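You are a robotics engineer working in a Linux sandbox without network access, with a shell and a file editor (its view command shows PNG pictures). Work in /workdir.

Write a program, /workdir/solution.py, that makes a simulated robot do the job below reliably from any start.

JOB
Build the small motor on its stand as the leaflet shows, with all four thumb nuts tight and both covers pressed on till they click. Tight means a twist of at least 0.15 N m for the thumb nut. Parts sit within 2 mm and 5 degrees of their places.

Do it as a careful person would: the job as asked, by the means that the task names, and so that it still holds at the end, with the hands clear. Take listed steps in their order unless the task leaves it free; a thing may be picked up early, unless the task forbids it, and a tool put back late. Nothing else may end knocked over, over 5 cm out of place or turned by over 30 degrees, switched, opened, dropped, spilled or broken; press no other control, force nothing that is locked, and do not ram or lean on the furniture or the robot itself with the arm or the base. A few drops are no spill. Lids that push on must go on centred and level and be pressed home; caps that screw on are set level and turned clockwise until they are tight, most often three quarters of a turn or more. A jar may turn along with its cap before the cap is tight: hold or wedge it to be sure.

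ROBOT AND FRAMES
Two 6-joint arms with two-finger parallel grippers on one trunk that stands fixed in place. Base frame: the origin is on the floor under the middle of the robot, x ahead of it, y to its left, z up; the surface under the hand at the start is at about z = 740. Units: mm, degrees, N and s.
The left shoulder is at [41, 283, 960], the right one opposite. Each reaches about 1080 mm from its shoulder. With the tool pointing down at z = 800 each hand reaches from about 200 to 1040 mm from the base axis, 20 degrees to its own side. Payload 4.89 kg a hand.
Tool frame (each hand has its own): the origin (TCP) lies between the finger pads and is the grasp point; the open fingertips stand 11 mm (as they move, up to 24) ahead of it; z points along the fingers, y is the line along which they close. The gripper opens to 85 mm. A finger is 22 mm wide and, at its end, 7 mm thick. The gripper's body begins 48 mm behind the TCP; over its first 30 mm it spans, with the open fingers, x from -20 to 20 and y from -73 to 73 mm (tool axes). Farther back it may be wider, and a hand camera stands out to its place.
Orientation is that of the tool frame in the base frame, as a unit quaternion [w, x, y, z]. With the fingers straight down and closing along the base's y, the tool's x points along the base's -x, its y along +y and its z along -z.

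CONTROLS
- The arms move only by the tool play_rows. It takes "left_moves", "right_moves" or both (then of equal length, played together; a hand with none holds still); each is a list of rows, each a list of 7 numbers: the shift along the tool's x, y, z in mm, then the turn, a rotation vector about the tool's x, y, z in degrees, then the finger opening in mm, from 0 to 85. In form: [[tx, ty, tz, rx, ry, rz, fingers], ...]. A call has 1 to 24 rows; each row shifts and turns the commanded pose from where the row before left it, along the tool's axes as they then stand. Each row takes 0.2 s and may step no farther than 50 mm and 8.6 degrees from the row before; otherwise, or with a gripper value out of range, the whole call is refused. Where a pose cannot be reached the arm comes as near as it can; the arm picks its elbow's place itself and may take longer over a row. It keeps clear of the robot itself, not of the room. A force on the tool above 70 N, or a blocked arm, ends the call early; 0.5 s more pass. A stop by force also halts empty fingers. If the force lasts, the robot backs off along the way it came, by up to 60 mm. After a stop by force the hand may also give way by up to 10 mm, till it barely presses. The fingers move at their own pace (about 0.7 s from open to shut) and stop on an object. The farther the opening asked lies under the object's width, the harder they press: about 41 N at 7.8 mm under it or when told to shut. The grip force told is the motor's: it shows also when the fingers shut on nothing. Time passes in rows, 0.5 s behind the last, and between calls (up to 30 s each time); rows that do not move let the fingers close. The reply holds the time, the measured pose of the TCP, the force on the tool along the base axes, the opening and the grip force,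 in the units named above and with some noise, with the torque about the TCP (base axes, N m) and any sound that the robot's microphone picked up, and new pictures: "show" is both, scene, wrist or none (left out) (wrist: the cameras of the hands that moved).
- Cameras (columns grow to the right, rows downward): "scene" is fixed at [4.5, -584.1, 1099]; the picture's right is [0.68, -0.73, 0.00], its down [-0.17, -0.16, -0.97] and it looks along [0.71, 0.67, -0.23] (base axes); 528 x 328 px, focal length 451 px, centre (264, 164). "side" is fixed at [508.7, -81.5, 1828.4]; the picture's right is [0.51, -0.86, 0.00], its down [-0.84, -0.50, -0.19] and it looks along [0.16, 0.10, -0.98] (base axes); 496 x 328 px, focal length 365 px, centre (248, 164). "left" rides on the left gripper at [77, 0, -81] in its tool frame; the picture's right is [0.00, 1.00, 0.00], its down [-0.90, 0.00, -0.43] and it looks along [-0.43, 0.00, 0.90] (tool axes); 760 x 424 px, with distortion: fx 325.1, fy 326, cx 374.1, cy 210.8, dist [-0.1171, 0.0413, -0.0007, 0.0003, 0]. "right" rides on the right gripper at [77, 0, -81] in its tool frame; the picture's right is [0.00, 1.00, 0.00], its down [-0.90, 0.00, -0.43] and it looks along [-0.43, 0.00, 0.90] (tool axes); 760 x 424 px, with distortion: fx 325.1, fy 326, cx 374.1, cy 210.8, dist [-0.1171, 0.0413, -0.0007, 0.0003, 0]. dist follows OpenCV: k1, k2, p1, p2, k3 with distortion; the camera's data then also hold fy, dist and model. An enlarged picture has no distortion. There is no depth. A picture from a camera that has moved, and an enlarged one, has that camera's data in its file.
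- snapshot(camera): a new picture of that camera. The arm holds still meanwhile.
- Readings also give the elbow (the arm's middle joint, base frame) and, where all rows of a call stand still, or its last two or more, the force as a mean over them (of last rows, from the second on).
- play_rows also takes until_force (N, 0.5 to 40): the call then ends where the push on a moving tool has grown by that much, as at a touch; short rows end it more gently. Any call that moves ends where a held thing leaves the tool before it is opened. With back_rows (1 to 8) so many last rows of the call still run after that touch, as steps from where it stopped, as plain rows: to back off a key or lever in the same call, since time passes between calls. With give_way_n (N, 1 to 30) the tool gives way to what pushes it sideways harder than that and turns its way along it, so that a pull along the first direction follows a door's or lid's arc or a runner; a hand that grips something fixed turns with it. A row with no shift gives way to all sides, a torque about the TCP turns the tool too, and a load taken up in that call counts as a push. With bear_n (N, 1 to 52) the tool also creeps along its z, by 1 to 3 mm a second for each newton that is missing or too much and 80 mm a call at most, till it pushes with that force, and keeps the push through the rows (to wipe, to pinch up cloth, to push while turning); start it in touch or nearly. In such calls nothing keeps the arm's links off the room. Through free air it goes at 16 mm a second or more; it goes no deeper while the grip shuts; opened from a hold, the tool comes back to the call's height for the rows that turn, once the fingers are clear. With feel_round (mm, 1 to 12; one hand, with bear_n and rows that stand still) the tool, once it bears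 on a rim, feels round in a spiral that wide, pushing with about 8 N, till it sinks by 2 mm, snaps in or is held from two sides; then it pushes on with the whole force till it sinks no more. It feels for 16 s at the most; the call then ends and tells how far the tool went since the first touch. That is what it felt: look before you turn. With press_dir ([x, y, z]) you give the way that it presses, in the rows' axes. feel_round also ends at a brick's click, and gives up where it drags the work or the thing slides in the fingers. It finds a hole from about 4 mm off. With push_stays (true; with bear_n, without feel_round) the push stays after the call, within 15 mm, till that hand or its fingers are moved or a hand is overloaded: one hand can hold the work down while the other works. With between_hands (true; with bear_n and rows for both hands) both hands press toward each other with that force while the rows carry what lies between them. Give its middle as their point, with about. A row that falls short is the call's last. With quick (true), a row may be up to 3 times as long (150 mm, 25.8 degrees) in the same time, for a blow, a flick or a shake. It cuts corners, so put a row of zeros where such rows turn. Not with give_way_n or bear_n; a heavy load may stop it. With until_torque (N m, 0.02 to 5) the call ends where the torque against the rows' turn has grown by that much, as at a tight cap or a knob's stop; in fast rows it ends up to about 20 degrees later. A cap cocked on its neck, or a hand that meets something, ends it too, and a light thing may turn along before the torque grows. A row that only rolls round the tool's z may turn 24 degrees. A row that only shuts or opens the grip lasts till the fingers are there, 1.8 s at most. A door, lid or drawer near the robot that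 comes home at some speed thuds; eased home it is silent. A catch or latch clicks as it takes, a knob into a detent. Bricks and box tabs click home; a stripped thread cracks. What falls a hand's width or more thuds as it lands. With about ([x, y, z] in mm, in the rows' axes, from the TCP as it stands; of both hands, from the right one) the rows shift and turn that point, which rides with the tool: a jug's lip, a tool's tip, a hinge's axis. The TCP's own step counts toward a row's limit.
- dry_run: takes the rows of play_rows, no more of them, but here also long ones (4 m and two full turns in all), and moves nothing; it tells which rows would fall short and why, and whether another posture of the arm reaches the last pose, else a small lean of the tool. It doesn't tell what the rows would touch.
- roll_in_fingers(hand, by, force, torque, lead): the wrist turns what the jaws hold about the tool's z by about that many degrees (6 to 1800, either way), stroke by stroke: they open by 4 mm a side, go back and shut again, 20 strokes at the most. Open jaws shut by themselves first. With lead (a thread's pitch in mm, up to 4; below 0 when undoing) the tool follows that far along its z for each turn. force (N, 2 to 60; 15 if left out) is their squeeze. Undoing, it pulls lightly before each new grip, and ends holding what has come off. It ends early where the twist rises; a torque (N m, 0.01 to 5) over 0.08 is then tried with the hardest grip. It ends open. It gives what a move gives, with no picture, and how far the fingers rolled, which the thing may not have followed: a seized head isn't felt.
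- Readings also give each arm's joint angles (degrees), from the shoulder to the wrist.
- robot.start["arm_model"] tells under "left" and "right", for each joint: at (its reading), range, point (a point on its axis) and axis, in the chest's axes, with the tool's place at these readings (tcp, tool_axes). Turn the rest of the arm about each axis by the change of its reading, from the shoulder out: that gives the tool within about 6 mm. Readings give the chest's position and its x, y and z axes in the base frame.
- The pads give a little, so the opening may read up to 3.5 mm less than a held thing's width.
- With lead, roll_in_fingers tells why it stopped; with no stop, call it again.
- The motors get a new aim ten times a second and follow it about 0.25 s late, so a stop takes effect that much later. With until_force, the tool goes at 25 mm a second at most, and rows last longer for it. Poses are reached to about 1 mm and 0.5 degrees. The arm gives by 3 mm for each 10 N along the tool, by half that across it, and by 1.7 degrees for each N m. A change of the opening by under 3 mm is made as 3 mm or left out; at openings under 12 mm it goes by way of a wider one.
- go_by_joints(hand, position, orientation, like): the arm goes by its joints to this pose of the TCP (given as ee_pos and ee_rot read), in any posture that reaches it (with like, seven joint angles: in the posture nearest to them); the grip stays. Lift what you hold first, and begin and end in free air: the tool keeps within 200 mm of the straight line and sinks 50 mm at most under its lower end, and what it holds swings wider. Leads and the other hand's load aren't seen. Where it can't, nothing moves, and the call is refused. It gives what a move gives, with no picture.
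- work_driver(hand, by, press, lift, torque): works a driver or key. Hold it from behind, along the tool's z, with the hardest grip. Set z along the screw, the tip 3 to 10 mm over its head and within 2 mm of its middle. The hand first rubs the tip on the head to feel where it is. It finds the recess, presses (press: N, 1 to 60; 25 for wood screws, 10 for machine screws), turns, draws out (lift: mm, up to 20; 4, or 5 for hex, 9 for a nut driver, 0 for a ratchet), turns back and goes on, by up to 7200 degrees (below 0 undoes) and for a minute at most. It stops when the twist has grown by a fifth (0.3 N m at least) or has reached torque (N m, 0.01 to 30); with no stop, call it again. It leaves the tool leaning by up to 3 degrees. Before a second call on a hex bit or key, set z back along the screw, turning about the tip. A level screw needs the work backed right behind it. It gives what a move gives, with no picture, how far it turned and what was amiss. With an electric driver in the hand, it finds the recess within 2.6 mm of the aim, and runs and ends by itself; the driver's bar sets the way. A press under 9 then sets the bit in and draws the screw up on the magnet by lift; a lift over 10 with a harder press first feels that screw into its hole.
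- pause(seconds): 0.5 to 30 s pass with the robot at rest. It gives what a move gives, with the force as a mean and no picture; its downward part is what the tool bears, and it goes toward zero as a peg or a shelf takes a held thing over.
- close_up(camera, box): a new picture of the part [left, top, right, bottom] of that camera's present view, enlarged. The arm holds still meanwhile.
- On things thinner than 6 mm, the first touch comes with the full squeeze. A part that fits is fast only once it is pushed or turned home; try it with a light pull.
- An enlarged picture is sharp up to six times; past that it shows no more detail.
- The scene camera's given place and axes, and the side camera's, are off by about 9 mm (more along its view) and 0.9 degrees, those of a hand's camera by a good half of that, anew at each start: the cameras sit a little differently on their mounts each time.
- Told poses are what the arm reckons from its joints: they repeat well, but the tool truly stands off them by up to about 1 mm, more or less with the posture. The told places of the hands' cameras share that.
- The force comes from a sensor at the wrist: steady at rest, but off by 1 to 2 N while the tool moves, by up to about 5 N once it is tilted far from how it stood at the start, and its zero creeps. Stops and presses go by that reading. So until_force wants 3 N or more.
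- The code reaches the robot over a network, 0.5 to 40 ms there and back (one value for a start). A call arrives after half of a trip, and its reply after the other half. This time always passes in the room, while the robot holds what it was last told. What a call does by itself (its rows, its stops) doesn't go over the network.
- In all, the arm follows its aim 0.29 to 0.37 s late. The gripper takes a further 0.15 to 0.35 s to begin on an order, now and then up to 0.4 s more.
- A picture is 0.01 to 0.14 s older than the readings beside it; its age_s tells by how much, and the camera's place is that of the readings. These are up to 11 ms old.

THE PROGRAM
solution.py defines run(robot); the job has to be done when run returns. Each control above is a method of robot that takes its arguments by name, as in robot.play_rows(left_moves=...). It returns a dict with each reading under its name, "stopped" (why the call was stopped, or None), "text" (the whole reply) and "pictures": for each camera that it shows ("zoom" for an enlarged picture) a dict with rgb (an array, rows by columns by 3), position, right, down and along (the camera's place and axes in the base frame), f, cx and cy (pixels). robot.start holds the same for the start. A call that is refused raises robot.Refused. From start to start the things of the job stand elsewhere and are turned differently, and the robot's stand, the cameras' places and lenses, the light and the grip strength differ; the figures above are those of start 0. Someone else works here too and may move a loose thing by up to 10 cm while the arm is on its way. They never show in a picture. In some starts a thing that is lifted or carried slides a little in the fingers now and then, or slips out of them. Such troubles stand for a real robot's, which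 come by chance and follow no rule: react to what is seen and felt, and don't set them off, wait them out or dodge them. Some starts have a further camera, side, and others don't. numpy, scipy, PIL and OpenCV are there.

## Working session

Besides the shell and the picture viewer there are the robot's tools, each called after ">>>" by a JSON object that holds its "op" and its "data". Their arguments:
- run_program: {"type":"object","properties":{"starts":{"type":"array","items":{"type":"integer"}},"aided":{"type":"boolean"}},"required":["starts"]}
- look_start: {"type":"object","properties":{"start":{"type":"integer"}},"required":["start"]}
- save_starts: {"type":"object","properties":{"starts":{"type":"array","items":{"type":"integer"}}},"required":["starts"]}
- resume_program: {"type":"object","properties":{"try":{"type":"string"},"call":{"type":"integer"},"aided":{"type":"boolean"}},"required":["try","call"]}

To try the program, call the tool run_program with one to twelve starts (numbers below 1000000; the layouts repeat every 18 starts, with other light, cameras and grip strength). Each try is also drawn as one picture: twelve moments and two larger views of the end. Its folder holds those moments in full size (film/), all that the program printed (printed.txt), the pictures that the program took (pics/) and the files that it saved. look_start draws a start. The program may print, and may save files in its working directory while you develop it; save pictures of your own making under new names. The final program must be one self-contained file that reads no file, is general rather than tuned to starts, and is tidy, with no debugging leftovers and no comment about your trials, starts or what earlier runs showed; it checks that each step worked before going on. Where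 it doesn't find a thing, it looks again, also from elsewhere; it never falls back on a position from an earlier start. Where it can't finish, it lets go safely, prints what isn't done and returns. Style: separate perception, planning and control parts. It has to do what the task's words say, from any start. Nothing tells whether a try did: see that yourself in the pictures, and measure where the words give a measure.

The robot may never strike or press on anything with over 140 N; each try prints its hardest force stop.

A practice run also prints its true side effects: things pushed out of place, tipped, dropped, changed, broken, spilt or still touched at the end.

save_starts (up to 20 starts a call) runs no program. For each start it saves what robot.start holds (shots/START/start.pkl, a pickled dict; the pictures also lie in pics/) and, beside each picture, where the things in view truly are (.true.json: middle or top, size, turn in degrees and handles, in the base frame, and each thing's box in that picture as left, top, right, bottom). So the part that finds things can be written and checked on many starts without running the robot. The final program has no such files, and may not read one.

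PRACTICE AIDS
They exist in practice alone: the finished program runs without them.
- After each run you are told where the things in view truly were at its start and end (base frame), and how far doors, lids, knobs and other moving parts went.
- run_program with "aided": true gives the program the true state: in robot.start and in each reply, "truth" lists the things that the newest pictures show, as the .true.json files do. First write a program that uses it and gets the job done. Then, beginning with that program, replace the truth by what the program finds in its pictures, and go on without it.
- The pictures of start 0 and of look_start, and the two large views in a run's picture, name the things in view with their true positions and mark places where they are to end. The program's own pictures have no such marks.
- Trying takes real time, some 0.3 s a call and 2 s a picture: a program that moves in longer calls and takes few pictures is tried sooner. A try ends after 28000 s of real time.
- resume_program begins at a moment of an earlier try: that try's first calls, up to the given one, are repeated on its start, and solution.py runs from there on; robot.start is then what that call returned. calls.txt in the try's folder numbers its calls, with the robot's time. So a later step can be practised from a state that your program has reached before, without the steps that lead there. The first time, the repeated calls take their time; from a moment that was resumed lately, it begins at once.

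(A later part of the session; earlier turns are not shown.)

```bash
cd /workdir && cat dev/src/60_job.py dev/dbg.py dev/build.py
```

```text
# =================================================================================================
# The job
# =================================================================================================

class Bench:
    """What is known of the things on the bench."""

    def __init__(self):
        self.stand = self.leaflet = self.post = None
        self.loose = []
        self.fitted = []  # the seats that have their parts

    def motor(self, stand):
        return [(STAND, stand)] + [(seat.kind.shape, seat.pose(stand)) for seat in self.fitted]

    def fixtures(self, stand=None):
        things = self.motor(stand or self.stand)
        if self.leaflet:
            things += [(LEAFLET_SHEET, self.leaflet @ LEAFLET_FRONT), (LEAFLET_FLOOR, self.leaflet)]
        return things + ([(POST.shape, self.post)] if self.post else [])

    def obstacles(self, without=None):
        return self.fixtures() + [(part.kind.shape, part.pose) for part in self.loose if part is not without]

    def missing(self):
        return [kind for kind in KINDS if kind.count > sum(p.kind is kind for p in self.loose + self.fitted)]

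    def update(self, view):
        """Takes in what a wide picture shows."""
        view.screens = view.screens + self.fixtures()
        colours = colour_map(view)
        self.loose = [part for part in self.loose if not has_gone(view, colours, part)]
        for seen in detect(view, KINDS + [POST] * (self.post is None)):
            known = [p for p in self.loose if np.linalg.norm((p.pose.p - seen.pose.p)[:2]) < 6 + p.kind.radius / 2]
            if seen.kind is POST:
                self.post = seen.pose
            elif known and known[0].kind is seen.kind:
                known[0].pose, known[0].score = seen.pose, seen.score
            elif not known or seen.score > known[0].score:
                self.loose = [p for p in self.loose if p not in known] + [seen]


class Builder:
    def __init__(self, robot):
        self.robot = robot
        self.arms = {side: Arm(robot, side) for side in SIDES}
        self.bench = Bench()

    # ---- getting about

    def way_up(self, arm):
        return [arm.tool.raised(HOVER_Z - arm.tool.p[2])] if arm.tool.p[2] < HOVER_Z - 3 else []

    def park(self, arm):
        home = Pose((560, 640 * SIDES[arm.side], 1000), hand_down())
        if np.linalg.norm(arm.tool.p - home.p) > 30:
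            arm.move(*self.way_up(arm), home, rest=0)

    def travel(self, arm, target):
        """Takes the empty hand to a pose at a safe height, with the other one out of the way."""
        for other in self.arms.values():
            if other is not arm:
                self.park(other)
        arm.move(*self.way_up(arm), target)

    def look_from(self, arm, spot, height, yaw=0.0):
        """Brings the hand as near to this place as it reaches, the camera first."""
        shoulder = vec(60, 420 * SIDES[arm.side], height)
        for back, lean in itertools.product(range(0, 500, 20), (0.0, 8.0)):
            p = vec(*spot[:2], height)
            tool = Pose(p + back * unit(shoulder - p), hand_down(yaw, lean))
            if reaches(arm.side, tool, 10):
                self.travel(arm, tool)
                return

    # ---- getting to know the bench

    def calibrate(self, arm):
        """Finds how the camera truly sits on the hand, from its own pads."""
        pads = []
        for opening in (85.0, 12.0):
            if abs(arm.width - opening) > 1:
                arm.set_opening(opening, rest=2)
            view = arm.close_up((190, 205, 570, 417))
            view.screens = []
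            pads.append((view, pad_shape(arm.width)))
        arm.opening = 85.0
        arm.mount = fit_mount(pads)
        return pads

    def find_stand_with(self, arm, pads):
        """Finds the stand as this arm sees it, and the camera's mount more exactly."""
        views, guess = [], self.bench.stand
        for yaw in (30 * SIDES[arm.side], -30 * SIDES[arm.side]):
            self.look_from(arm, guess.p + (10, 0, 0), 950, yaw)
            views.append(arm.look_at(guess.apply(Block(48, 48, -5, ROD_TOP).hull()), 8))
        stand = search(views[0], STAND, guess, 16, 2, (-4, -2, 0, 2, 4))[0]
        fit = fit_edges(lambda x: [(v, v.told @ arm.mount.nudged(x), s, v.tool) for v, s in pads]
                        + [(v, v.told @ arm.mount.nudged(x), STAND, stand.nudged(x[6:])) for v in views],
                        (1, 1, 1, 0.5, 0.5, 0.5, 3, 3, 2, 0, 0, 2), (3.0, 2.0) + FINE)
        arm.mount, arm.stand = arm.mount.nudged(fit.values), stand.nudged(fit.values[6:])
        note("joint", arm.side, arm.mount, fit.support, arm.stand)
        return fit.support

    def overview(self, arm, dx, dy):
        self.look_from(arm, self.bench.stand.p + (dx, dy, 0), 1060)
        return arm.close_up((140, 0, 620, 268))

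    def start(self):
        bench, left, right = self.bench, self.arms["left"], self.arms["right"]
        score, bench.stand = max((find_stand(arm.view(arm.lens)) for arm in (left, right)), key=lambda f: f[0])
        note("stand", score, bench.stand)
        if score < 0.85:
            self.look_from(left, (680, 100), 1060)
            score, bench.stand = find_stand(left.snapshot())
            note("stand", score, bench.stand)
        views = [self.overview(right, -130, -270)]
        pads = self.calibrate(right)
        views.append(self.overview(right, 70, -270))
        self.find_stand_with(right, pads)
        for view in views:
            view.pose = view.told @ right.mount
        more = [self.overview(left, -130, 290)]
        pads = self.calibrate(left)
        more.append(self.overview(left, 70, 290))
        self.find_stand_with(left, pads)
        for view in more:
            view.pose = view.told @ left.mount
        bench.stand = left.stand
        more.append(self.overview(left, 70, 0))
        score, bench.leaflet = find_leaflet(left.snapshot(), bench.stand)
        note("leaflet", score, bench.stand.local(bench.leaflet.p), bench.leaflet.yaw)
        more.append(self.overview(left, -130, 0))
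        for view in more + views:
            bench.update(view)
        note("missing", bench.missing(), bench.post, "parts", [(p.kind, p.pose.p[:2].round(), p.score) for p in bench.loose])

    # ---- taking a part

    def choose(self, seat):
        bench, plans = self.bench, []
        period = seat.kind.period
        yaws = np.arange(0, 360, period) if period else np.arange(-165, 166, 15)
        for part in bench.loose:
            if part.kind is seat.kind:
                plan = plan_carry(part, seat.pose(bench.stand).raised(seat.let_go), yaws, bench.obstacles(part),
                                  bench.obstacles(part))
                if plan:
                    plans.append((plan, part))
        return min(plans, key=lambda found: found[0].cost)

    def see_held(self, arm, kind, held, spread):
        view = arm.look_at(hull(kind, arm.tool @ held))
        pivot = Pose((0, 0, fingertip(arm.width) - kind.depth / 2))
        moved = lambda x: pivot.nudged(x) @ pivot.inverse() @ held
        fit = fit_edges(lambda x: [(view, view.pose, kind.shape, view.tool @ moved(x))], spread, (2.0,) + FINE)
        note("held", fit.values, fit.support, fit.count)
        return moved(fit.values)

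    def look_round(self, arm, spot):
        self.look_from(arm, spot, 1030)
        self.bench.update(arm.close_up((140, 0, 620, 268)))
        note("parts", [(p.kind, p.pose.p[:2].round(), p.score) for p in self.bench.loose
                       if np.linalg.norm((p.pose.p - spot)[:2]) < 150], "missing", self.bench.missing())

    def pick(self, part, plan):
        arm, grip, kind = self.arms[plan.grip.side], plan.grip, part.kind
        note("plan", kind, grip.side, "lean", grip.lean, "width", grip.width, grip.tool(plan.source), grip.tool(plan.goal), plan.cost)
        arm.opening = grip.opening
        tool = grip.tool(plan.source)
        self.travel(arm, tool.raised(max(HOVER_Z - tool.p[2], kind.depth + 25)))
        pose = upright((*plan.source.p[:2], arm.stand.p[2] - STAND_HEIGHT), plan.source.yaw)
        for margin in (30, 8) if kind is STATOR else (30,):
            view = arm.look_at(hull(kind, pose), margin)
            fit = fit_on_bench([view], kind, pose, 5.0)
            note("on bench", fit.pose, fit.support, fit.count)
            if fit.support < 0.45:
                self.look_round(arm, pose.p)
                raise Trouble("it isn't where it was")
            pose = fit.pose
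            tool = grip.tool(pose)
            arm.move(tool.raised(kind.depth + 5), step=30, rest=kind is STATOR)
        if kind is STATOR:
            arm.settle(tool.raised(kind.depth + 5))
        stopped = arm.move(tool, step=5, rest=0, until_force=6)
        note("down", stopped, arm.tool.p - tool.p, arm.force)
        arm.set_opening(0)
        note("shut", arm.width, arm.reply[f"{arm.side}_grasp_force"], arm.force, arm.tool.p - tool.p)
        if abs(arm.width - grip.width) > 4:
            arm.set_opening(grip.opening)
            self.look_round(arm, pose.p)
            raise Trouble("the fingers missed it")
        arm.holding = arm.width
        held = arm.tool.inverse() @ pose
        held.p[1] = 0
        self.bench.loose.remove(part)
        return arm, self.see_held(arm, kind, held, (1, 0.3, 0.4, 0, 0, 1.5 * bool(kind.period)))

    def over_seat(self, arm, held, seat, plan):
        """Carries the part to just above its seat; returns the pose at which it is seated, and the hold."""
        kind = seat.kind
        goal = seat.pose(arm.stand).nudged(vec(0, 0, 0, 0, 0, plan.goal.yaw - seat.pose(self.bench.stand).yaw))
        way_there = [lifted(arm.tool @ held), lifted(goal), goal.raised(seat.entry + 12)]
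        arm.move(*[pose @ held.inverse() for pose in way_there], step=30)
        held = self.see_held(arm, kind, held, (0.5, 0.3, 0.3, 0.3, 0.3, 1.0 * bool(kind.period)))
        view = arm.look_at(arm.stand.apply(Block(48, 48, -5, ROD_TOP).hull()), 8)
        view.screens += [(kind.shape, view.tool @ held)] + self.bench.motor(arm.stand)[1:]
        fit = fit_pose([view], STAND, arm.stand, (1, 1, 0.5, 0, 0, 0.3), (2.0,) + FINE)
        note("stand here", fit.values, fit.support, fit.count)
        return goal.shifted(fit.values[:3] * (fit.count > 150)), held

    def lower(self, arm, tool, step, force=4.0):
        stopped = arm.shift(UP * (tool.p[2] - arm.tool.p[2]), step, until_force=force)
        return stopped is not None

    def put_in(self, arm, held, seat, goal):
        tool = goal @ held.inverse()
        arm.move(tool.raised(seat.entry + 2.5), step=6, rest=0)
        arm.settle(tool.raised(seat.entry + 2.5))
        note("above", arm.tool.p - tool.p, arm.force)
        felt = 0
        for _ in range(6):
            height = arm.tool.p[2] - tool.p[2]
            stops = [seat.entry - 3, 3, -1.0 if seat.at[0] == BOX_X else -8]
            goal_height = next(h for h in stops if h < height - 1.2) if height - 1.2 > stops[-1] else None
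            if goal_height is None:
                break
            touched = self.lower(arm, tool.raised(goal_height), 4 if goal_height == 3 else 1.5)
            note("lower", goal_height, touched, arm.tool.p - tool.p, arm.force)
            if touched:
                if arm.tool.p[2] - tool.p[2] < seat.let_go + 3 or felt >= 2:
                    break
                felt += 1
                arm.wait(3, bear_n=8, feel_round=3)
                note("felt", arm.tool.p - tool.p, arm.force, arm.reply["stopped"], arm.reply["text"].split("chest axes")[-1][50:])
        return tool

    def fetch(self, seat):
        for attempt in range(4):
            try:
                plan, part = self.choose(seat)
                arm, held = self.pick(part, plan)
                return (arm, *self.over_seat(arm, held, seat, plan))
            except Dropped as trouble:
                note("TROUBLE", trouble)
                arm.opening = 85.0
                self.look_round(arm, arm.tool.p)
            except Trouble as trouble:
                note("TROUBLE", trouble)

    def press(self, arm, seat, goal, opening):
        top = goal.raised(seat.kind.height)
        tool = Pose(top.p - arm.tool.R[:, 2] * fingertip(opening), arm.tool.R)
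        arm.move(tool.raised(max(arm.tool.p[2] - tool.p[2], 0) + seat.kind.depth + 6), step=15, rest=0)
        arm.set_opening(opening)
        stopped = arm.move(tool.raised(-12), step=3, rest=0, until_force=5)
        note("top touch", bool(stopped), arm.tool.p - tool.p, arm.force)
        for force in (15, 40):
            arm.wait(3, bear_n=force)
            note("top pressed", force, arm.tool.p - tool.p, arm.force, arm.reply["text"].split("heard")[1:])

    def check_stand(self, arm):
        view = arm.look_at(arm.stand.apply(Block(70, 48, -5, 96, (-20, 0)).hull()), 8)
        view.screens += self.bench.motor(arm.stand)[1:]
        fit = fit_pose([view], STAND, arm.stand, (3, 1, 2, 1, 4, 1), (4, 3, 2) + FINE)
        note("shield", fit.values, fit.support, fit.count)

    def press_lid(self, arm):
        stand = arm.stand
        near, far = stand.apply((-73, 0, 26.5)), stand.apply((17.5, 0, 7.5))
        along = unit(far - near)
        roll = np.degrees(np.arcsin(-along[2]))
        R = stand.R @ turn(y=roll) @ hand_down(-90 * SIDES[arm.side])
        tool = Pose(near + 42.5 * along - R[:, 2] * fingertip(85), R)
        arm.opening = 85.0
        self.travel(arm, tool.raised(HOVER_Z - tool.p[2]))
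        self.check_stand(arm)
        arm.move(tool.raised(8), step=25)
        f0, m0 = arm.force.copy(), arm.torque.copy()
        note("touch", self.lower(arm, tool.raised(-4), 1.5), arm.tool.p - tool.p)
        total = np.zeros(6)
        for lid in (10, 18, 25, 31, 37, 42, 46, 47):
            F, M = arm.force - f0, arm.torque - m0
            a, b = near - arm.tool.p, far - arm.tool.p
            middle = (a + b) / 2
            moment = M[1] - (middle[2] * F[0] - middle[0] * F[2]) / 1000
            on_lid = F[2] / 2 + moment / 0.0905
            note("press", lid, "on lid", on_lid, arm.tool.p - tool.p, turn_vector(arm.tool.R @ R.T), F, M, arm.width, arm.reply["text"].split("heard")[1:])
            if "heard" in arm.reply["text"]:
                break
            want, want_moment = 1.42 * lid, 0.58 * lid * 0.04525
            step = np.concatenate([vec(0.12 * F[0], 0.12 * F[1], -0.38 * (want - F[2])), vec(0, -1.6 * (want_moment - moment), 0)])
            total += step
            arm.play([np.concatenate([R.T @ step[:3], R.T @ step[3:]])])
        arm.close_up((60, 60, 700, 417))
        arm.play([np.concatenate([R.T @ -total[:3], R.T @ -total[3:]]) / 3] * 3)
        arm.move(*self.way_up(arm), step=30)
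        self.check_stand(arm)

    def build(self, seats=SEATS):
        if self.bench.stand is None:
            self.start()
            checkpoint(self, "start")
        for seat in seats:
            if seat not in self.bench.fitted:
                arm, goal, held = self.fetch(seat)
                self.state = (arm, held, seat, goal)
                checkpoint(self, "over " + seat.kind.name)
                if seat.kind is NUT:
                    return
                tool = self.put_in(arm, held, seat, goal)
                self.see_held(arm, seat.kind, held, (1, 0.3, 1, 0.5, 1.5, 1.5 * bool(seat.kind.period)))
                if arm.tool.p[2] - tool.p[2] > max(seat.entry - 2, 6):
                    return
                arm.set_opening(arm.width + 8)
                if seat.kind is BEARING:
                    self.press(arm, seat, goal, 14 if seat.at[2] > 30 else 0)
                arm.opening = 85.0 if seat.kind is STATOR else arm.opening
                arm.move(*self.way_up(arm), step=30)
                self.bench.fitted.append(seat)
                arm.look_at(hull(seat.kind, goal), 25)
                checkpoint(self, "done " + seat.kind.name)
                if seat.kind is LID:
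                    self.press_lid(arm)


def run(robot):
    Builder(robot).build()
import pickle, io, base64, time, zlib, traceback
np.set_printoptions(precision=2,suppress=True,linewidth=200)
_LOG=[]; _CALLS=[0]; _T0=time.time(); _REC=[]; _B=[None]
def _fmt(x):
    if isinstance(x,Pose): return f"<{x.p} r{turn_vector(x.R) if x.R[2,2]>0 else turn_vector(x.R@hand_down().T)}>"
    if isinstance(x,(float,np.floating)): return f"{x:.2f}"
    if isinstance(x,(list,tuple)): return '('+' '.join(map(_fmt,x))+')'
    if isinstance(x,Kind): return x.name
    return str(x)
def note(*a):
    with open('log.txt','a') as f: f.write(f"[{_CALLS[0]}] "+' '.join(map(_fmt,a))+'\n')
def _named(): return {**{('k',k.name):k for k in KINDS+[POST]},**{('s',i):s for i,s in enumerate(SEATS)}}
class _P(pickle.Pickler):
    def persistent_id(self,o):
        if isinstance(o,_Robot): return ('robot',)
        if isinstance(o,(Kind,Seat)):
            for k,v in _named().items():
                if v is o: return k
        if isinstance(o,np.ndarray) and o.size>100000: return ('img',o.shape)
class _U(pickle.Unpickler):
    def persistent_load(self,k): return self.robot if k[0]=='robot' else np.zeros(k[1],'u1') if k[0]=='img' else _named()[k]
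    def find_class(self,m,n): return globals()[n] if n in globals() and not m.startswith('numpy') else super().find_class(m,n)
def checkpoint(b,name):
    import sys,types
    m=sys.modules.get(Pose.__module__)
    if m is None or getattr(m,'Pose',None) is not Pose:
        m=types.ModuleType(Pose.__module__); m.__dict__.update(globals()); sys.modules[Pose.__module__]=m
    f=io.BytesIO(); _P(f).dump((_CALLS[0],b)); open(f'ck_{_CALLS[0]:04d}.pkl','wb').write(zlib.compress(f.getvalue()))
    note('CHECKPOINT',name,'real',time.time()-_T0,'cpu',time.process_time())
class _Robot:
    def __init__(s,r): s._r=r; s.start=r.start; s.Refused=r.Refused
    def __getattr__(s,n):
        f=getattr(s._r,n)
        def call(**k):
            t0=time.time(); r=f(**k); _CALLS[0]+=1
            with open('replies.txt','a') as o:
                o.write(f"[{_CALLS[0]}] {n} real={time.time()-t0:.1f} "+' '.join(f"{a}={(str(len(v))+'x'+str(np.round(np.sum(v,0)[:6],2))+str(v[-1][6])) if a.endswith('moves') else v}" for a,v in k.items())+'\n'+'\n'.join('    '+l for l in r.get('text','').splitlines() if not any(w in l for w in('joint angles','elbow','chest')))+'\n')
            for c,p in (r.get('pictures') or {}).items():
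                cv2.imwrite(f'p{_CALLS[0]:04d}.png',p['rgb'][...,::-1]); _REC.append(0)
                pickle.dump({a:b for a,b in p.items() if a!='rgb'},open(f'p{_CALLS[0]:04d}.cam','wb'))
            return r
        return call
def run(robot):
    r=_Robot(robot)
    if CK:
        u=_U(io.BytesIO(zlib.decompress(base64.b64decode(CK)))); u.robot=r; _CALLS[0],b=u.load()
    else: b=Builder(r)
    try: main(b)
    except Exception: note(traceback.format_exc()); print(traceback.format_exc()[-1500:])
    note('END real',time.time()-_T0,'cpu',time.process_time())
def main(b): b.build()
"""build.py [-final] [-ck FILE] tails...   lines holding only a note(...) call are dropped in the final build"""
import glob,sys,re,base64,ast
a=sys.argv[1:]
s=''.join(open(f).read() for f in sorted(glob.glob('/workdir/dev/src/*.py')))
if a[:1]==['-final']:
    drop=set()
    for n in ast.walk(ast.parse(s)):
        if isinstance(n,ast.Expr) and isinstance(n.value,ast.Call) and getattr(n.value.func,'id','') in('note','checkpoint'):
            drop|=set(range(n.lineno,n.end_lineno+1))
    s=''.join(l for k,l in enumerate(s.splitlines(True),1) if k not in drop)
else:
    ck=None
    if a[:1]==['-ck']: ck=open(glob.glob(a[1])[0],'rb').read(); a=a[2:]
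    s+='\nCK=%r\n'%(ck and base64.b64encode(ck))
    for t in ['dbg']+a: s+='\n'+open(f'/workdir/dev/{t}.py').read()
open('/workdir/solution.py','w').write(s); compile(s,'s','exec')
```

```bash
cd /workdir && cat dev/src/30_vision.py dev/src/35_detect.py; sed -n 126,138p dev/src/20_models.py
```

```text
# =================================================================================================
# Perception: pictures and edge fitting
# =================================================================================================

class View:
    """One picture with its camera. The camera's told pose is put right by the mount's offset."""

    def __init__(self, picture, mount=None):
        self.rgb = picture["rgb"]
        axes = np.column_stack([picture["right"], picture["down"], picture["along"]])
        self.told = Pose(picture["position"], Rotation.from_matrix(axes).as_matrix())
        self.pose = self.told @ (mount or Pose())
        self.focal = vec(picture["f"], picture.get("fy", picture["f"]))
        self.centre = vec(picture["cx"], picture["cy"]) - 0.5
        self.dist = picture.get("dist")
        self.screens = []  # (shape, pose) of what else stands in the picture
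        self._levels = {}

    def project(self, points, pose=None):
        q = (pose or self.pose).local(points)
        xy = q[..., :2] / np.maximum(q[..., 2:], 1.0)
        if self.dist is not None:
            r2 = np.minimum((xy * xy).sum(-1, keepdims=True), 4.0)
            xy = xy * (1 + r2 * (self.dist[0] + r2 * self.dist[1]))
        return xy * self.focal + self.centre

    def rays(self, pixels):
        xy = bent = (np.asarray(pixels, float) - self.centre) / self.focal
        for _ in range(8 if self.dist is not None else 0):
            r2 = (xy * xy).sum(-1, keepdims=True)
            xy = bent / (1 + r2 * (self.dist[0] + r2 * self.dist[1]))
        return np.concatenate([xy, np.ones_like(xy[..., :1])], -1) @ self.pose.R.T

    def on_level(self, pixels, z):
        rays = self.rays(pixels)
        return self.pose.p + rays * (z - self.pose.p[2]) / np.minimum(rays[..., 2:], -1e-3)

    def shows(self, pixels, border=2):
        height, width = self.rgb.shape[:2]
        return ((pixels > border) & (pixels < (width - 1 - border, height - 1 - border))).all(-1)

    def scale(self, point):
        """Pixels per mm at a point."""
        return self.focal[0] / max(self.pose.local(point)[2], 20.0)

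    def tones(self, blur):
        """The picture in tones that weigh dark and bright edges alike, blurred by so many pixels."""
        blur = round(max(blur, 0.7) * 2) / 2
        if blur not in self._levels:
            self._levels[blur] = cv2.GaussianBlur(np.sqrt(self.rgb.astype(np.float32) + 6), (0, 0), blur)
        return self._levels[blur]


def read_pixels(image, pixels):
    flat = pixels.reshape(-1, 2).astype(np.float32)
    padded = np.resize(flat, (-(-len(flat) // 512) * 512, 2)).reshape(-1, 512, 2)
    values = cv2.remap(image, padded, None, cv2.INTER_LINEAR, borderMode=cv2.BORDER_REPLICATE)
    return values.reshape(-1, *image.shape[2:])[:len(flat)].reshape(*pixels.shape[:-1], *image.shape[2:])


RAY_STEPS = np.concatenate([np.arange(0.5, 8, 0.7), np.arange(8, 150, 2.5)])


def unhidden(view, points, screens, margin):
    rays = points[:, None] + unit(view.pose.p - points)[:, None] * RAY_STEPS[:, None]
    before_camera = RAY_STEPS < np.linalg.norm(view.pose.p - points, axis=1)[:, None] - 25
    hidden = np.zeros(len(points), bool)
    for shape, pose in screens:
        hidden |= ((shape.distance(pose.local(rays)) < margin) & before_camera).any(1)
    return ~hidden


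def edges_in_view(view, shape, pose):
    """The shape's edge points that the view can see, in the shape's frame, with their normals in the picture."""
    samples = shape.samples(pose.local(view.pose.p))
    points = pose.apply(samples[:, :3])
    pixels = view.project(points)
    along = view.project(pose.apply(samples[:, :3] + 0.1 * samples[:, 3:])) - pixels
    keep = view.shows(pixels, 4) & (np.linalg.norm(along, axis=1) > 0.025 * view.scale(pose.p))
    keep[keep] = unhidden(view, points[keep], [(shape, pose)], -0.35)
    keep[keep] = unhidden(view, points[keep], view.screens, -0.1)
    return samples[keep, :3], unit(along[keep])[:, ::-1] * (1, -1)


EDGE_LEVEL = 0.55  # the step in tone that counts as half an edge


def edge_scores(view, points, normals, poses, blur):
    """For each pose, how well the picture's edges lie along the given ones, from 0 to 1."""
    sigma = max(blur * view.scale(poses[0].p), 1.0)
    image = view.tones(sigma)
    stride = max(1, len(points) // 260)
    points, normals = points[::stride], normals[::stride]
    pixels = view.project(np.stack([pose.apply(points) for pose in poses]))

    def step(direction):
        change = read_pixels(image, pixels + direction * sigma) - read_pixels(image, pixels - direction * sigma)
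        return np.sqrt(np.einsum("...k,...k", change, change))

    strength = np.maximum(step(normals) - step(normals[:, ::-1] * (1, -1)), 0)
    return (strength / (strength + EDGE_LEVEL) * view.shows(pixels)).mean(1)


def search(view, shape, guess, reach, step, yaws=(0.0,), axes=None):
    """The pose near guess, on a grid of level shifts and turns, whose edges match the picture best."""
    axes = np.eye(3)[:2] if axes is None else axes
    grid = np.arange(-np.ceil(reach / step), np.ceil(reach / step) + 1) * step
    shifts = [vec(a, b) @ axes for a in grid for b in grid if np.hypot(a, b) <= reach + step / 2]
    best = (0.0, guess)
    for yaw in yaws:
        turned = guess.nudged(vec(0, 0, 0, 0, 0, yaw))
        points, normals = edges_in_view(view, shape, turned)
        if len(points) >= 12:
            poses = [turned.shifted(shift) for shift in shifts]
            scores = edge_scores(view, points, normals, poses, 0.55 * step)
            best = max(best, (scores.max(), poses[scores.argmax()]), key=lambda found: found[0])
    return best[1], best[0]


def nearest_edges(view, pixels, normals, window):
    """Along each normal, the offset in pixels of the likeliest edge within the window, and its weight."""
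    sigma = max(window / 5, 0.9)
    spacing = sigma / 2
    count = int(window / spacing) + 3
    offsets = np.arange(-count, count + 1) * spacing
    across = pixels[:, None] + normals[:, None] * offsets[:, None]
    aside = normals[:, None, ::-1] * (1, -1) * max(1.5, sigma)
    profile = sum(read_pixels(view.tones(sigma), across + k * aside) for k in (-1, 0, 1)) / 3
    strength = np.linalg.norm(profile[:, 2:] - profile[:, :-2], axis=2) * 2
    before, middle, after = strength[:, :-2], strength[:, 1:-1], strength[:, 2:]
    offsets = offsets[2:-2]
    merit = middle * (middle >= before) * (middle > after) * np.exp(-0.5 * (offsets / (0.6 * window)) ** 2)
    rows, k = np.arange(len(pixels)), merit.argmax(1)
    a, b, c = before[rows, k], middle[rows, k], after[rows, k]
    found = offsets[k] + spacing * np.clip(0.5 * (a - c) / np.minimum(a - 2 * b + c, -1e-6), -0.5, 0.5)
    return found, (merit[rows, k] > 0) * b * b / (b * b + EDGE_LEVEL ** 2)


@dataclass
class Fit:
    values: np.ndarray
    support: float  # the share of the visible edges that were found in their place
    count: int
    pose: Pose = None


def fit_edges(scene, spread, windows):
    """Finds the values for which scene(values), a list of (view, camera pose, shape, pose), matches the pictures.

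    spread is how far each value may be expected from zero; windows are the search widths in mm.
    """
    spread = np.asarray(spread, float)
    values, free = np.zeros(len(spread)), np.flatnonzero(spread)
    support, count = 0.0, 0
    for window in windows:
        matches = []
        for view, camera, shape, pose in scene(values):
            view.pose = camera
            points, normals = edges_in_view(view, shape, pose)
            if len(points) == 0:
                return Fit(values, 0.0, 0)
            pixels, scale = view.project(pose.apply(points)), view.scale(pose.p)
            offsets, weights = nearest_edges(view, pixels, normals, max(window * scale, 2.0))
            matches.append((points, normals, pixels + normals * offsets[:, None], weights, scale))

        def misses(x):
            return np.concatenate([((view.project(pose.apply(points), camera) - found) * normals).sum(1) / scale
                                   for (view, camera, _, pose), (points, normals, found, _, scale)
                                   in zip(scene(x), matches)])

        weights = np.concatenate([m[3] for m in matches])
        grain = np.concatenate([np.full(len(m[0]), max(window / 4, 0.45 / m[4])) for m in matches])
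        miss = misses(values)
        slope = np.column_stack([(misses(values + 0.01 * np.eye(len(values))[k]) - miss) * 100 for k in free])
        change = np.zeros(len(free))
        for _ in range(5):
            w = weights / (1 + ((miss + slope @ change) / grain) ** 2) / (3 * grain) ** 2
            change = -np.linalg.solve((slope.T * w) @ slope + np.diag(spread[free] ** -2),
                                      slope.T @ (w * miss) + values[free] / spread[free] ** 2)
        values[free] += change
        support = float(np.mean((weights > 0.25) & (np.abs(miss + slope @ change) < 2 * grain)))
        count = len(miss)
    for view, camera, _, _ in scene(values):
        view.pose = camera
    return Fit(values, support, count)


FINE = (1.2, 0.8, 0.5, 0.5)


def fit_pose(views, shape, guess, spread, windows=FINE):
    """Refines a pose; spread gives the doubt in x, y, z and in the turns about them (0 holds one fixed)."""
    fit = fit_edges(lambda x: [(v, v.pose, shape, guess.nudged(x)) for v in views], spread, windows)
    fit.pose = guess.nudged(fit.values)
    return fit


def fit_mount(pads):
    """The hand camera's true pose against its told one, from (view, shape) of the hand's own pads."""
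    view, shape = pads[0]
    view.pose = view.told
    found = [search(view, shape, view.tool.shifted(view.pose.R[:, 2] * depth), 10, 0.8, axes=view.pose.R.T[:2])
             for depth in np.arange(-12, 12.1, 1.5)]
    rough = Pose(view.pose.R.T @ (view.tool.p - max(found, key=lambda f: f[1])[0].p))
    fit = fit_edges(lambda x: [(v, v.told @ rough.nudged(x), s, v.tool) for v, s in pads],
                    (2, 2, 2, 0.6, 0.6, 0.6), FINE)
    note("pads", rough.nudged(fit.values), fit.support)
    return rough.nudged(fit.values)

# =================================================================================================
# Perception: finding things in wide pictures by their colours
# =================================================================================================

def colour_offsets(view):
    """Each pixel's red, blue and brightness against the green bench top, as logarithms."""
    rgb = cv2.GaussianBlur(view.rgb.astype(np.float32), (0, 0), 0.8) + 5
    log = np.log(rgb)
    red, blue, light = log[..., 0] - log[..., 1], log[..., 2] - log[..., 1], np.log(rgb.mean(2))
    bench = (red < -0.15) & (blue < -0.05) & (red + blue < -0.4) & (rgb[..., 1] > 45)
    if bench.sum() < 200:
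        return red + 0.42, blue + 0.35, light - np.log(100.0), light * 0
    red, blue = red - np.median(red[bench]), blue - np.median(blue[bench])
    green = log[..., 1] - np.median(log[..., 1][bench])
    return red, blue, light - np.median(light[bench]), green


def colour_map(view):
    """Sorts the pixels into the colours of the parts; what the view's screens cover is unknown."""
    red, blue, light, green = colour_offsets(view)
    colours = np.full(red.shape, MAT, np.uint8)
    colours[(red + blue > 0.42) & (red > 0.17)] = GREY
    colours[(red < -0.17) & (blue < 0.1) & (red + blue < -0.25)] = GREEN
    colours[(light < -1.25) | ((light < -0.62) & (red + blue > 0.36))] = BLACK
    colours[(red > 0.36) & (red - blue > 0.62) & (light > -1.2)] = GOLD
    colours[(red > 0.85) & (red + 1.2 * blue > 0.75) & (light > -1.2)] = RED
    colours[(blue > 0.6) & (blue - red > 0.6)] = BLUE
    for shape, pose in view.screens:
        for solid in shape.solids:
            paint(colours, view, pose.apply(solid.hull()), UNKNOWN)
    return colours


def paint(image, view, points, value, rim=2):
    """Fills the outline of a convex body, given by points of its hull."""
    depth = view.pose.local(points)[:, 2]
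    if (depth > 20).sum() >= 3:
        pixels = np.clip(view.project(points[depth > 20]), -4000, 4000)
        hull = cv2.convexHull(np.round(pixels).astype(np.int32))
        cv2.fillConvexPoly(image, hull, value)
        cv2.polylines(image, [hull], True, value, 2 * rim)


def colours_at(view, colours, points):
    pixels = view.project(points)
    index = np.clip(np.round(pixels).astype(int), 0, (colours.shape[1] - 1, colours.shape[0] - 1))
    return np.where(view.shows(pixels, 0), colours[index[..., 1], index[..., 0]], UNKNOWN)


def match_patches(view, colours, patches, shape, guess, reach, step, yaws=(0.0,)):
    """The pose near guess at which the patches show their colours best: (score, pose); 0 if none will do."""
    grid = np.arange(-reach, reach + step / 2, step)
    shifts = np.array([(a, b, 0) for a in grid for b in grid])
    best = (0.0, guess)
    for yaw in yaws:
        pose = guess.nudged(vec(0, 0, 0, 0, 0, yaw))
        total, allowed = np.zeros(len(shifts)), np.ones(len(shifts), bool)
        for points, wanted, least in patches:
            points = pose.apply(points)
            if shape is not None:
                points = points[unhidden(view, points, [(shape, pose)], -0.4)]
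            found = colours_at(view, colours, points + shifts[:, None])
            known = (found != UNKNOWN).sum(1)
            share = np.isin(found, wanted).sum(1) / np.maximum(known, 1)
            seen = known >= max(1, 0.4 * len(points))
            allowed &= (seen & (share >= least)) | (least == 0)
            total += np.where(seen, share, 0.7)
        scores = total * allowed / len(patches)
        top = scores >= scores.max() - 0.004
        if scores.max() > best[0]:
            best = (float(scores.max()), pose.shifted(shifts[top].mean(0)))
    return best


CELL = 2.0
BENCH_GRID = np.stack(np.meshgrid(np.arange(300.0, 1250.0, CELL), np.arange(-800.0, 900.0, CELL), 0.0,
                                  indexing="ij"), -1)[:, :, 0]


def grid_in_view(view):
    """The part of the bench's grid that the view may show."""
    shown = np.zeros(BENCH_GRID[::10, ::10].shape[:2], bool)
    for z in (TABLE_Z, TABLE_Z + 90):
        points = BENCH_GRID[::10, ::10] + UP * z
        shown |= view.shows(view.project(points), -20) & (view.pose.local(points)[..., 2] > 20)
    rows, columns = np.nonzero(shown) if shown.any() else ([0], [0])
    return BENCH_GRID[10 * min(rows):10 * max(rows) + 10, 10 * min(columns):10 * max(columns) + 10]


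def bench_top(colours):
    """Marks the convex outline of the bench top in a picture."""
    bare = cv2.morphologyEx((colours == MAT).astype(np.uint8), cv2.MORPH_OPEN, np.ones((9, 9)))
    _, labels, stats, _ = cv2.connectedComponentsWithStats(bare)
    large = 1 + np.flatnonzero(stats[1:, cv2.CC_STAT_AREA] > 0.03 * bare.size)
    points, top = cv2.findNonZero(np.isin(labels, large).astype(np.uint8)), np.zeros_like(bare)
    return top if points is None else cv2.fillConvexPoly(top, cv2.convexHull(points), 1)


def seeds(view, colours, patches, foot, limit=12):
    """Places on the bench at which a thing's level patches, taken as rings, show their colours."""
    grid, shares = grid_in_view(view), []
    for points, wanted, least in patches:
        radii = np.hypot(points[:, 0], points[:, 1])
        if least and np.ptp(points[:, 2]) < 1 and np.abs(points[:, :2].mean(0)).max() < 3:
            inner, outer = np.percentile(radii, (100, 100) if wanted == (MAT,) else (0, 60))
            size = int(outer / CELL) + 2
            distance = CELL * np.hypot(*np.mgrid[-size:size + 1, -size:size + 1])
            kernel = ((distance >= inner - 1) & (distance <= outer + 1)).astype(np.float32)
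            found = colours_at(view, colours, grid + UP * (foot + points[0, 2]))
            shares.append(cv2.filter2D(np.isin(found, wanted).astype(np.float32), -1, kernel / kernel.sum()))
    size = int(np.abs(patches[0][0][:, :2]).max() / CELL) + 2
    merit = cv2.GaussianBlur(shares[0] + np.mean(shares, 0), (0, 0), 0.6 + size / 8)
    peaks = (merit == cv2.dilate(merit, np.ones((size + 3, size + 3)))) & (shares[0] > 0.6 * patches[0][2])
    peaks &= ndimage.binary_erosion(colours_at(view, bench_top(colours), grid + UP * TABLE_Z) == 1, iterations=2)
    return grid[peaks][np.argsort(-merit[peaks])[:limit]] + UP * foot


@dataclass(eq=False)
class Part:
    kind: Kind
    pose: Pose
    score: float = 0.0


def hull(kind, pose):
    return pose.apply(np.vstack([solid.hull() for solid in kind.shape.solids]))


def silhouette(view, kind, pose):
    mask = np.zeros(view.rgb.shape[:2], np.uint8)
    for solid in kind.shape.solids:
        paint(mask, view, pose.apply(solid.hull()), 1)
    return mask > 0


def fit_on_bench(views, kind, guess, reach, swing=6.0):
    """Fits the edges of a part that stands on the bench, within reach mm and swing degrees of the guess."""
    step = max(1.2 / views[0].scale(guess.p), reach / 8, 0.5)
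    yaws = np.arange(-swing, swing + 1, min(swing / 2, 80 * step / kind.radius)) if kind.period else (0.0,)
    pose = search(views[0], kind.shape, guess, reach, step, yaws)[0]
    return fit_pose(views, kind.shape, pose, (2, 2, 0, 0, 0, 3 * bool(kind.period)), (2 * step, step, 0.6 * step, 0.5))


def detect(view, kinds=KINDS):
    """The loose parts that stand upright on the bench in this view."""
    colours, candidates, parts = colour_map(view), [], []
    for kind in kinds:
        yaws = np.arange(0.0, kind.period or 1.0, 10.0)
        reach, step = (4.0, 1.0) if kind.radius < 20 else (18.0 if kind is LID else 8.0, 2.0)
        for seed in seeds(view, colours, kind.patches, TABLE_Z):
            score, pose = match_patches(view, colours, kind.patches, kind.shape, upright(seed), reach, step, yaws)
            if score > 0.68 and view.shows(view.project(hull(kind, pose))).mean() > 0.85:
                boxy = kind in (BLOCK, CAPACITOR)
                fit = fit_on_bench([view], kind, pose, 11.0 if boxy else 4.0, 90.0 if boxy else 8.0)
                score = match_patches(view, colours, kind.patches, kind.shape, fit.pose, 1.0, 1.0)[0]
                candidates.append(Part(kind, fit.pose, score * fit.support))
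    taken = np.zeros(colours.shape, bool)
    for part in sorted(candidates, key=lambda c: -c.score - c.kind.radius / 200):
        mask = silhouette(view, part.kind, part.pose)
        if part.score > 0.45 and taken[mask].mean() < 0.5:
            taken |= mask
            parts.append(part)
    return parts


def has_gone(view, colours, part):
    """Whether the view shows bare bench where the part stood."""
    found = colours_at(view, colours, part.pose.apply(part.kind.patches[0][0]))
    return np.mean(found == MAT) > 0.7


def find_stand(view):
    colours = colour_map(view)
    found = [match_patches(view, colours, STAND_PATCHES, None, upright(seed), 12, 2, np.arange(-24, 25, 4))
             for seed in seeds(view, colours, STAND_PATCHES, TABLE_Z + STAND_HEIGHT)]
    return max(found, key=lambda f: f[0], default=(0.0, None))


def find_leaflet(view, stand):
    """The leaflet stands somewhere behind the stand, facing the robot."""
    colours = colour_map(view)
    loose = [(points, wanted, 0.0) for points, wanted, _ in LEAFLET_PATCHES]
    guess = upright((*stand.apply((230, -80, 0))[:2], TABLE_Z), stand.yaw)
    _, rough = match_patches(view, colours, loose, None, guess, 144, 6, np.arange(-18, 19, 2))
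    return match_patches(view, colours, LEAFLET_PATCHES, None, rough, 16, 2, np.arange(-3, 3.1, 0.5))
            [(annulus(8.5, 14, 43.3), (GREY,), 0.8), (frame(25, 25, 3, spacing=4)[:, :3], (GREY,), 0.8),
             (annulus(0.5, 3, 43.3), (BLACK, MAT), 0.3), (surround(36, 36), (MAT,), 0.5)], (32.0,), 0.0, 90.0)

# The leaflet is a tent; its origin is the middle of the foot of its front, which leans back along +x.
LEAFLET_FRONT = Pose(R=turn(y=30.0))
LEAFLET_SHEET = Shape([], [Block(3, 217, -5, 312, (3, 0))])
LEAFLET_FLOOR = Shape([], [Block(150, 217, 0, 8, (160, 0))])
LEAFLET_PATCHES = [
    (LEAFLET_FRONT.apply([(0, y, 4) for y in range(-205, 206, 10)]), (GREY,), 0.6),
    (LEAFLET_FRONT.apply([(0, y, z) for y in (-208, 208) for z in range(10, 120, 8)]), (GREY,), 0.6),
    (LEAFLET_FRONT.apply([(0, y, z) for y in range(-200, 201, 25) for z in (20, 45, 70)]), (GREY,), 0.5),
    (np.array([(-7.0, y, 0) for y in range(-225, 226, 10)]), (MAT,), 0.6),
    (np.array([(x, y, 0.0) for x in (0, 4, 8, 12) for y in (-230, -224, 224, 230)]), (MAT,), 0.0)]
```

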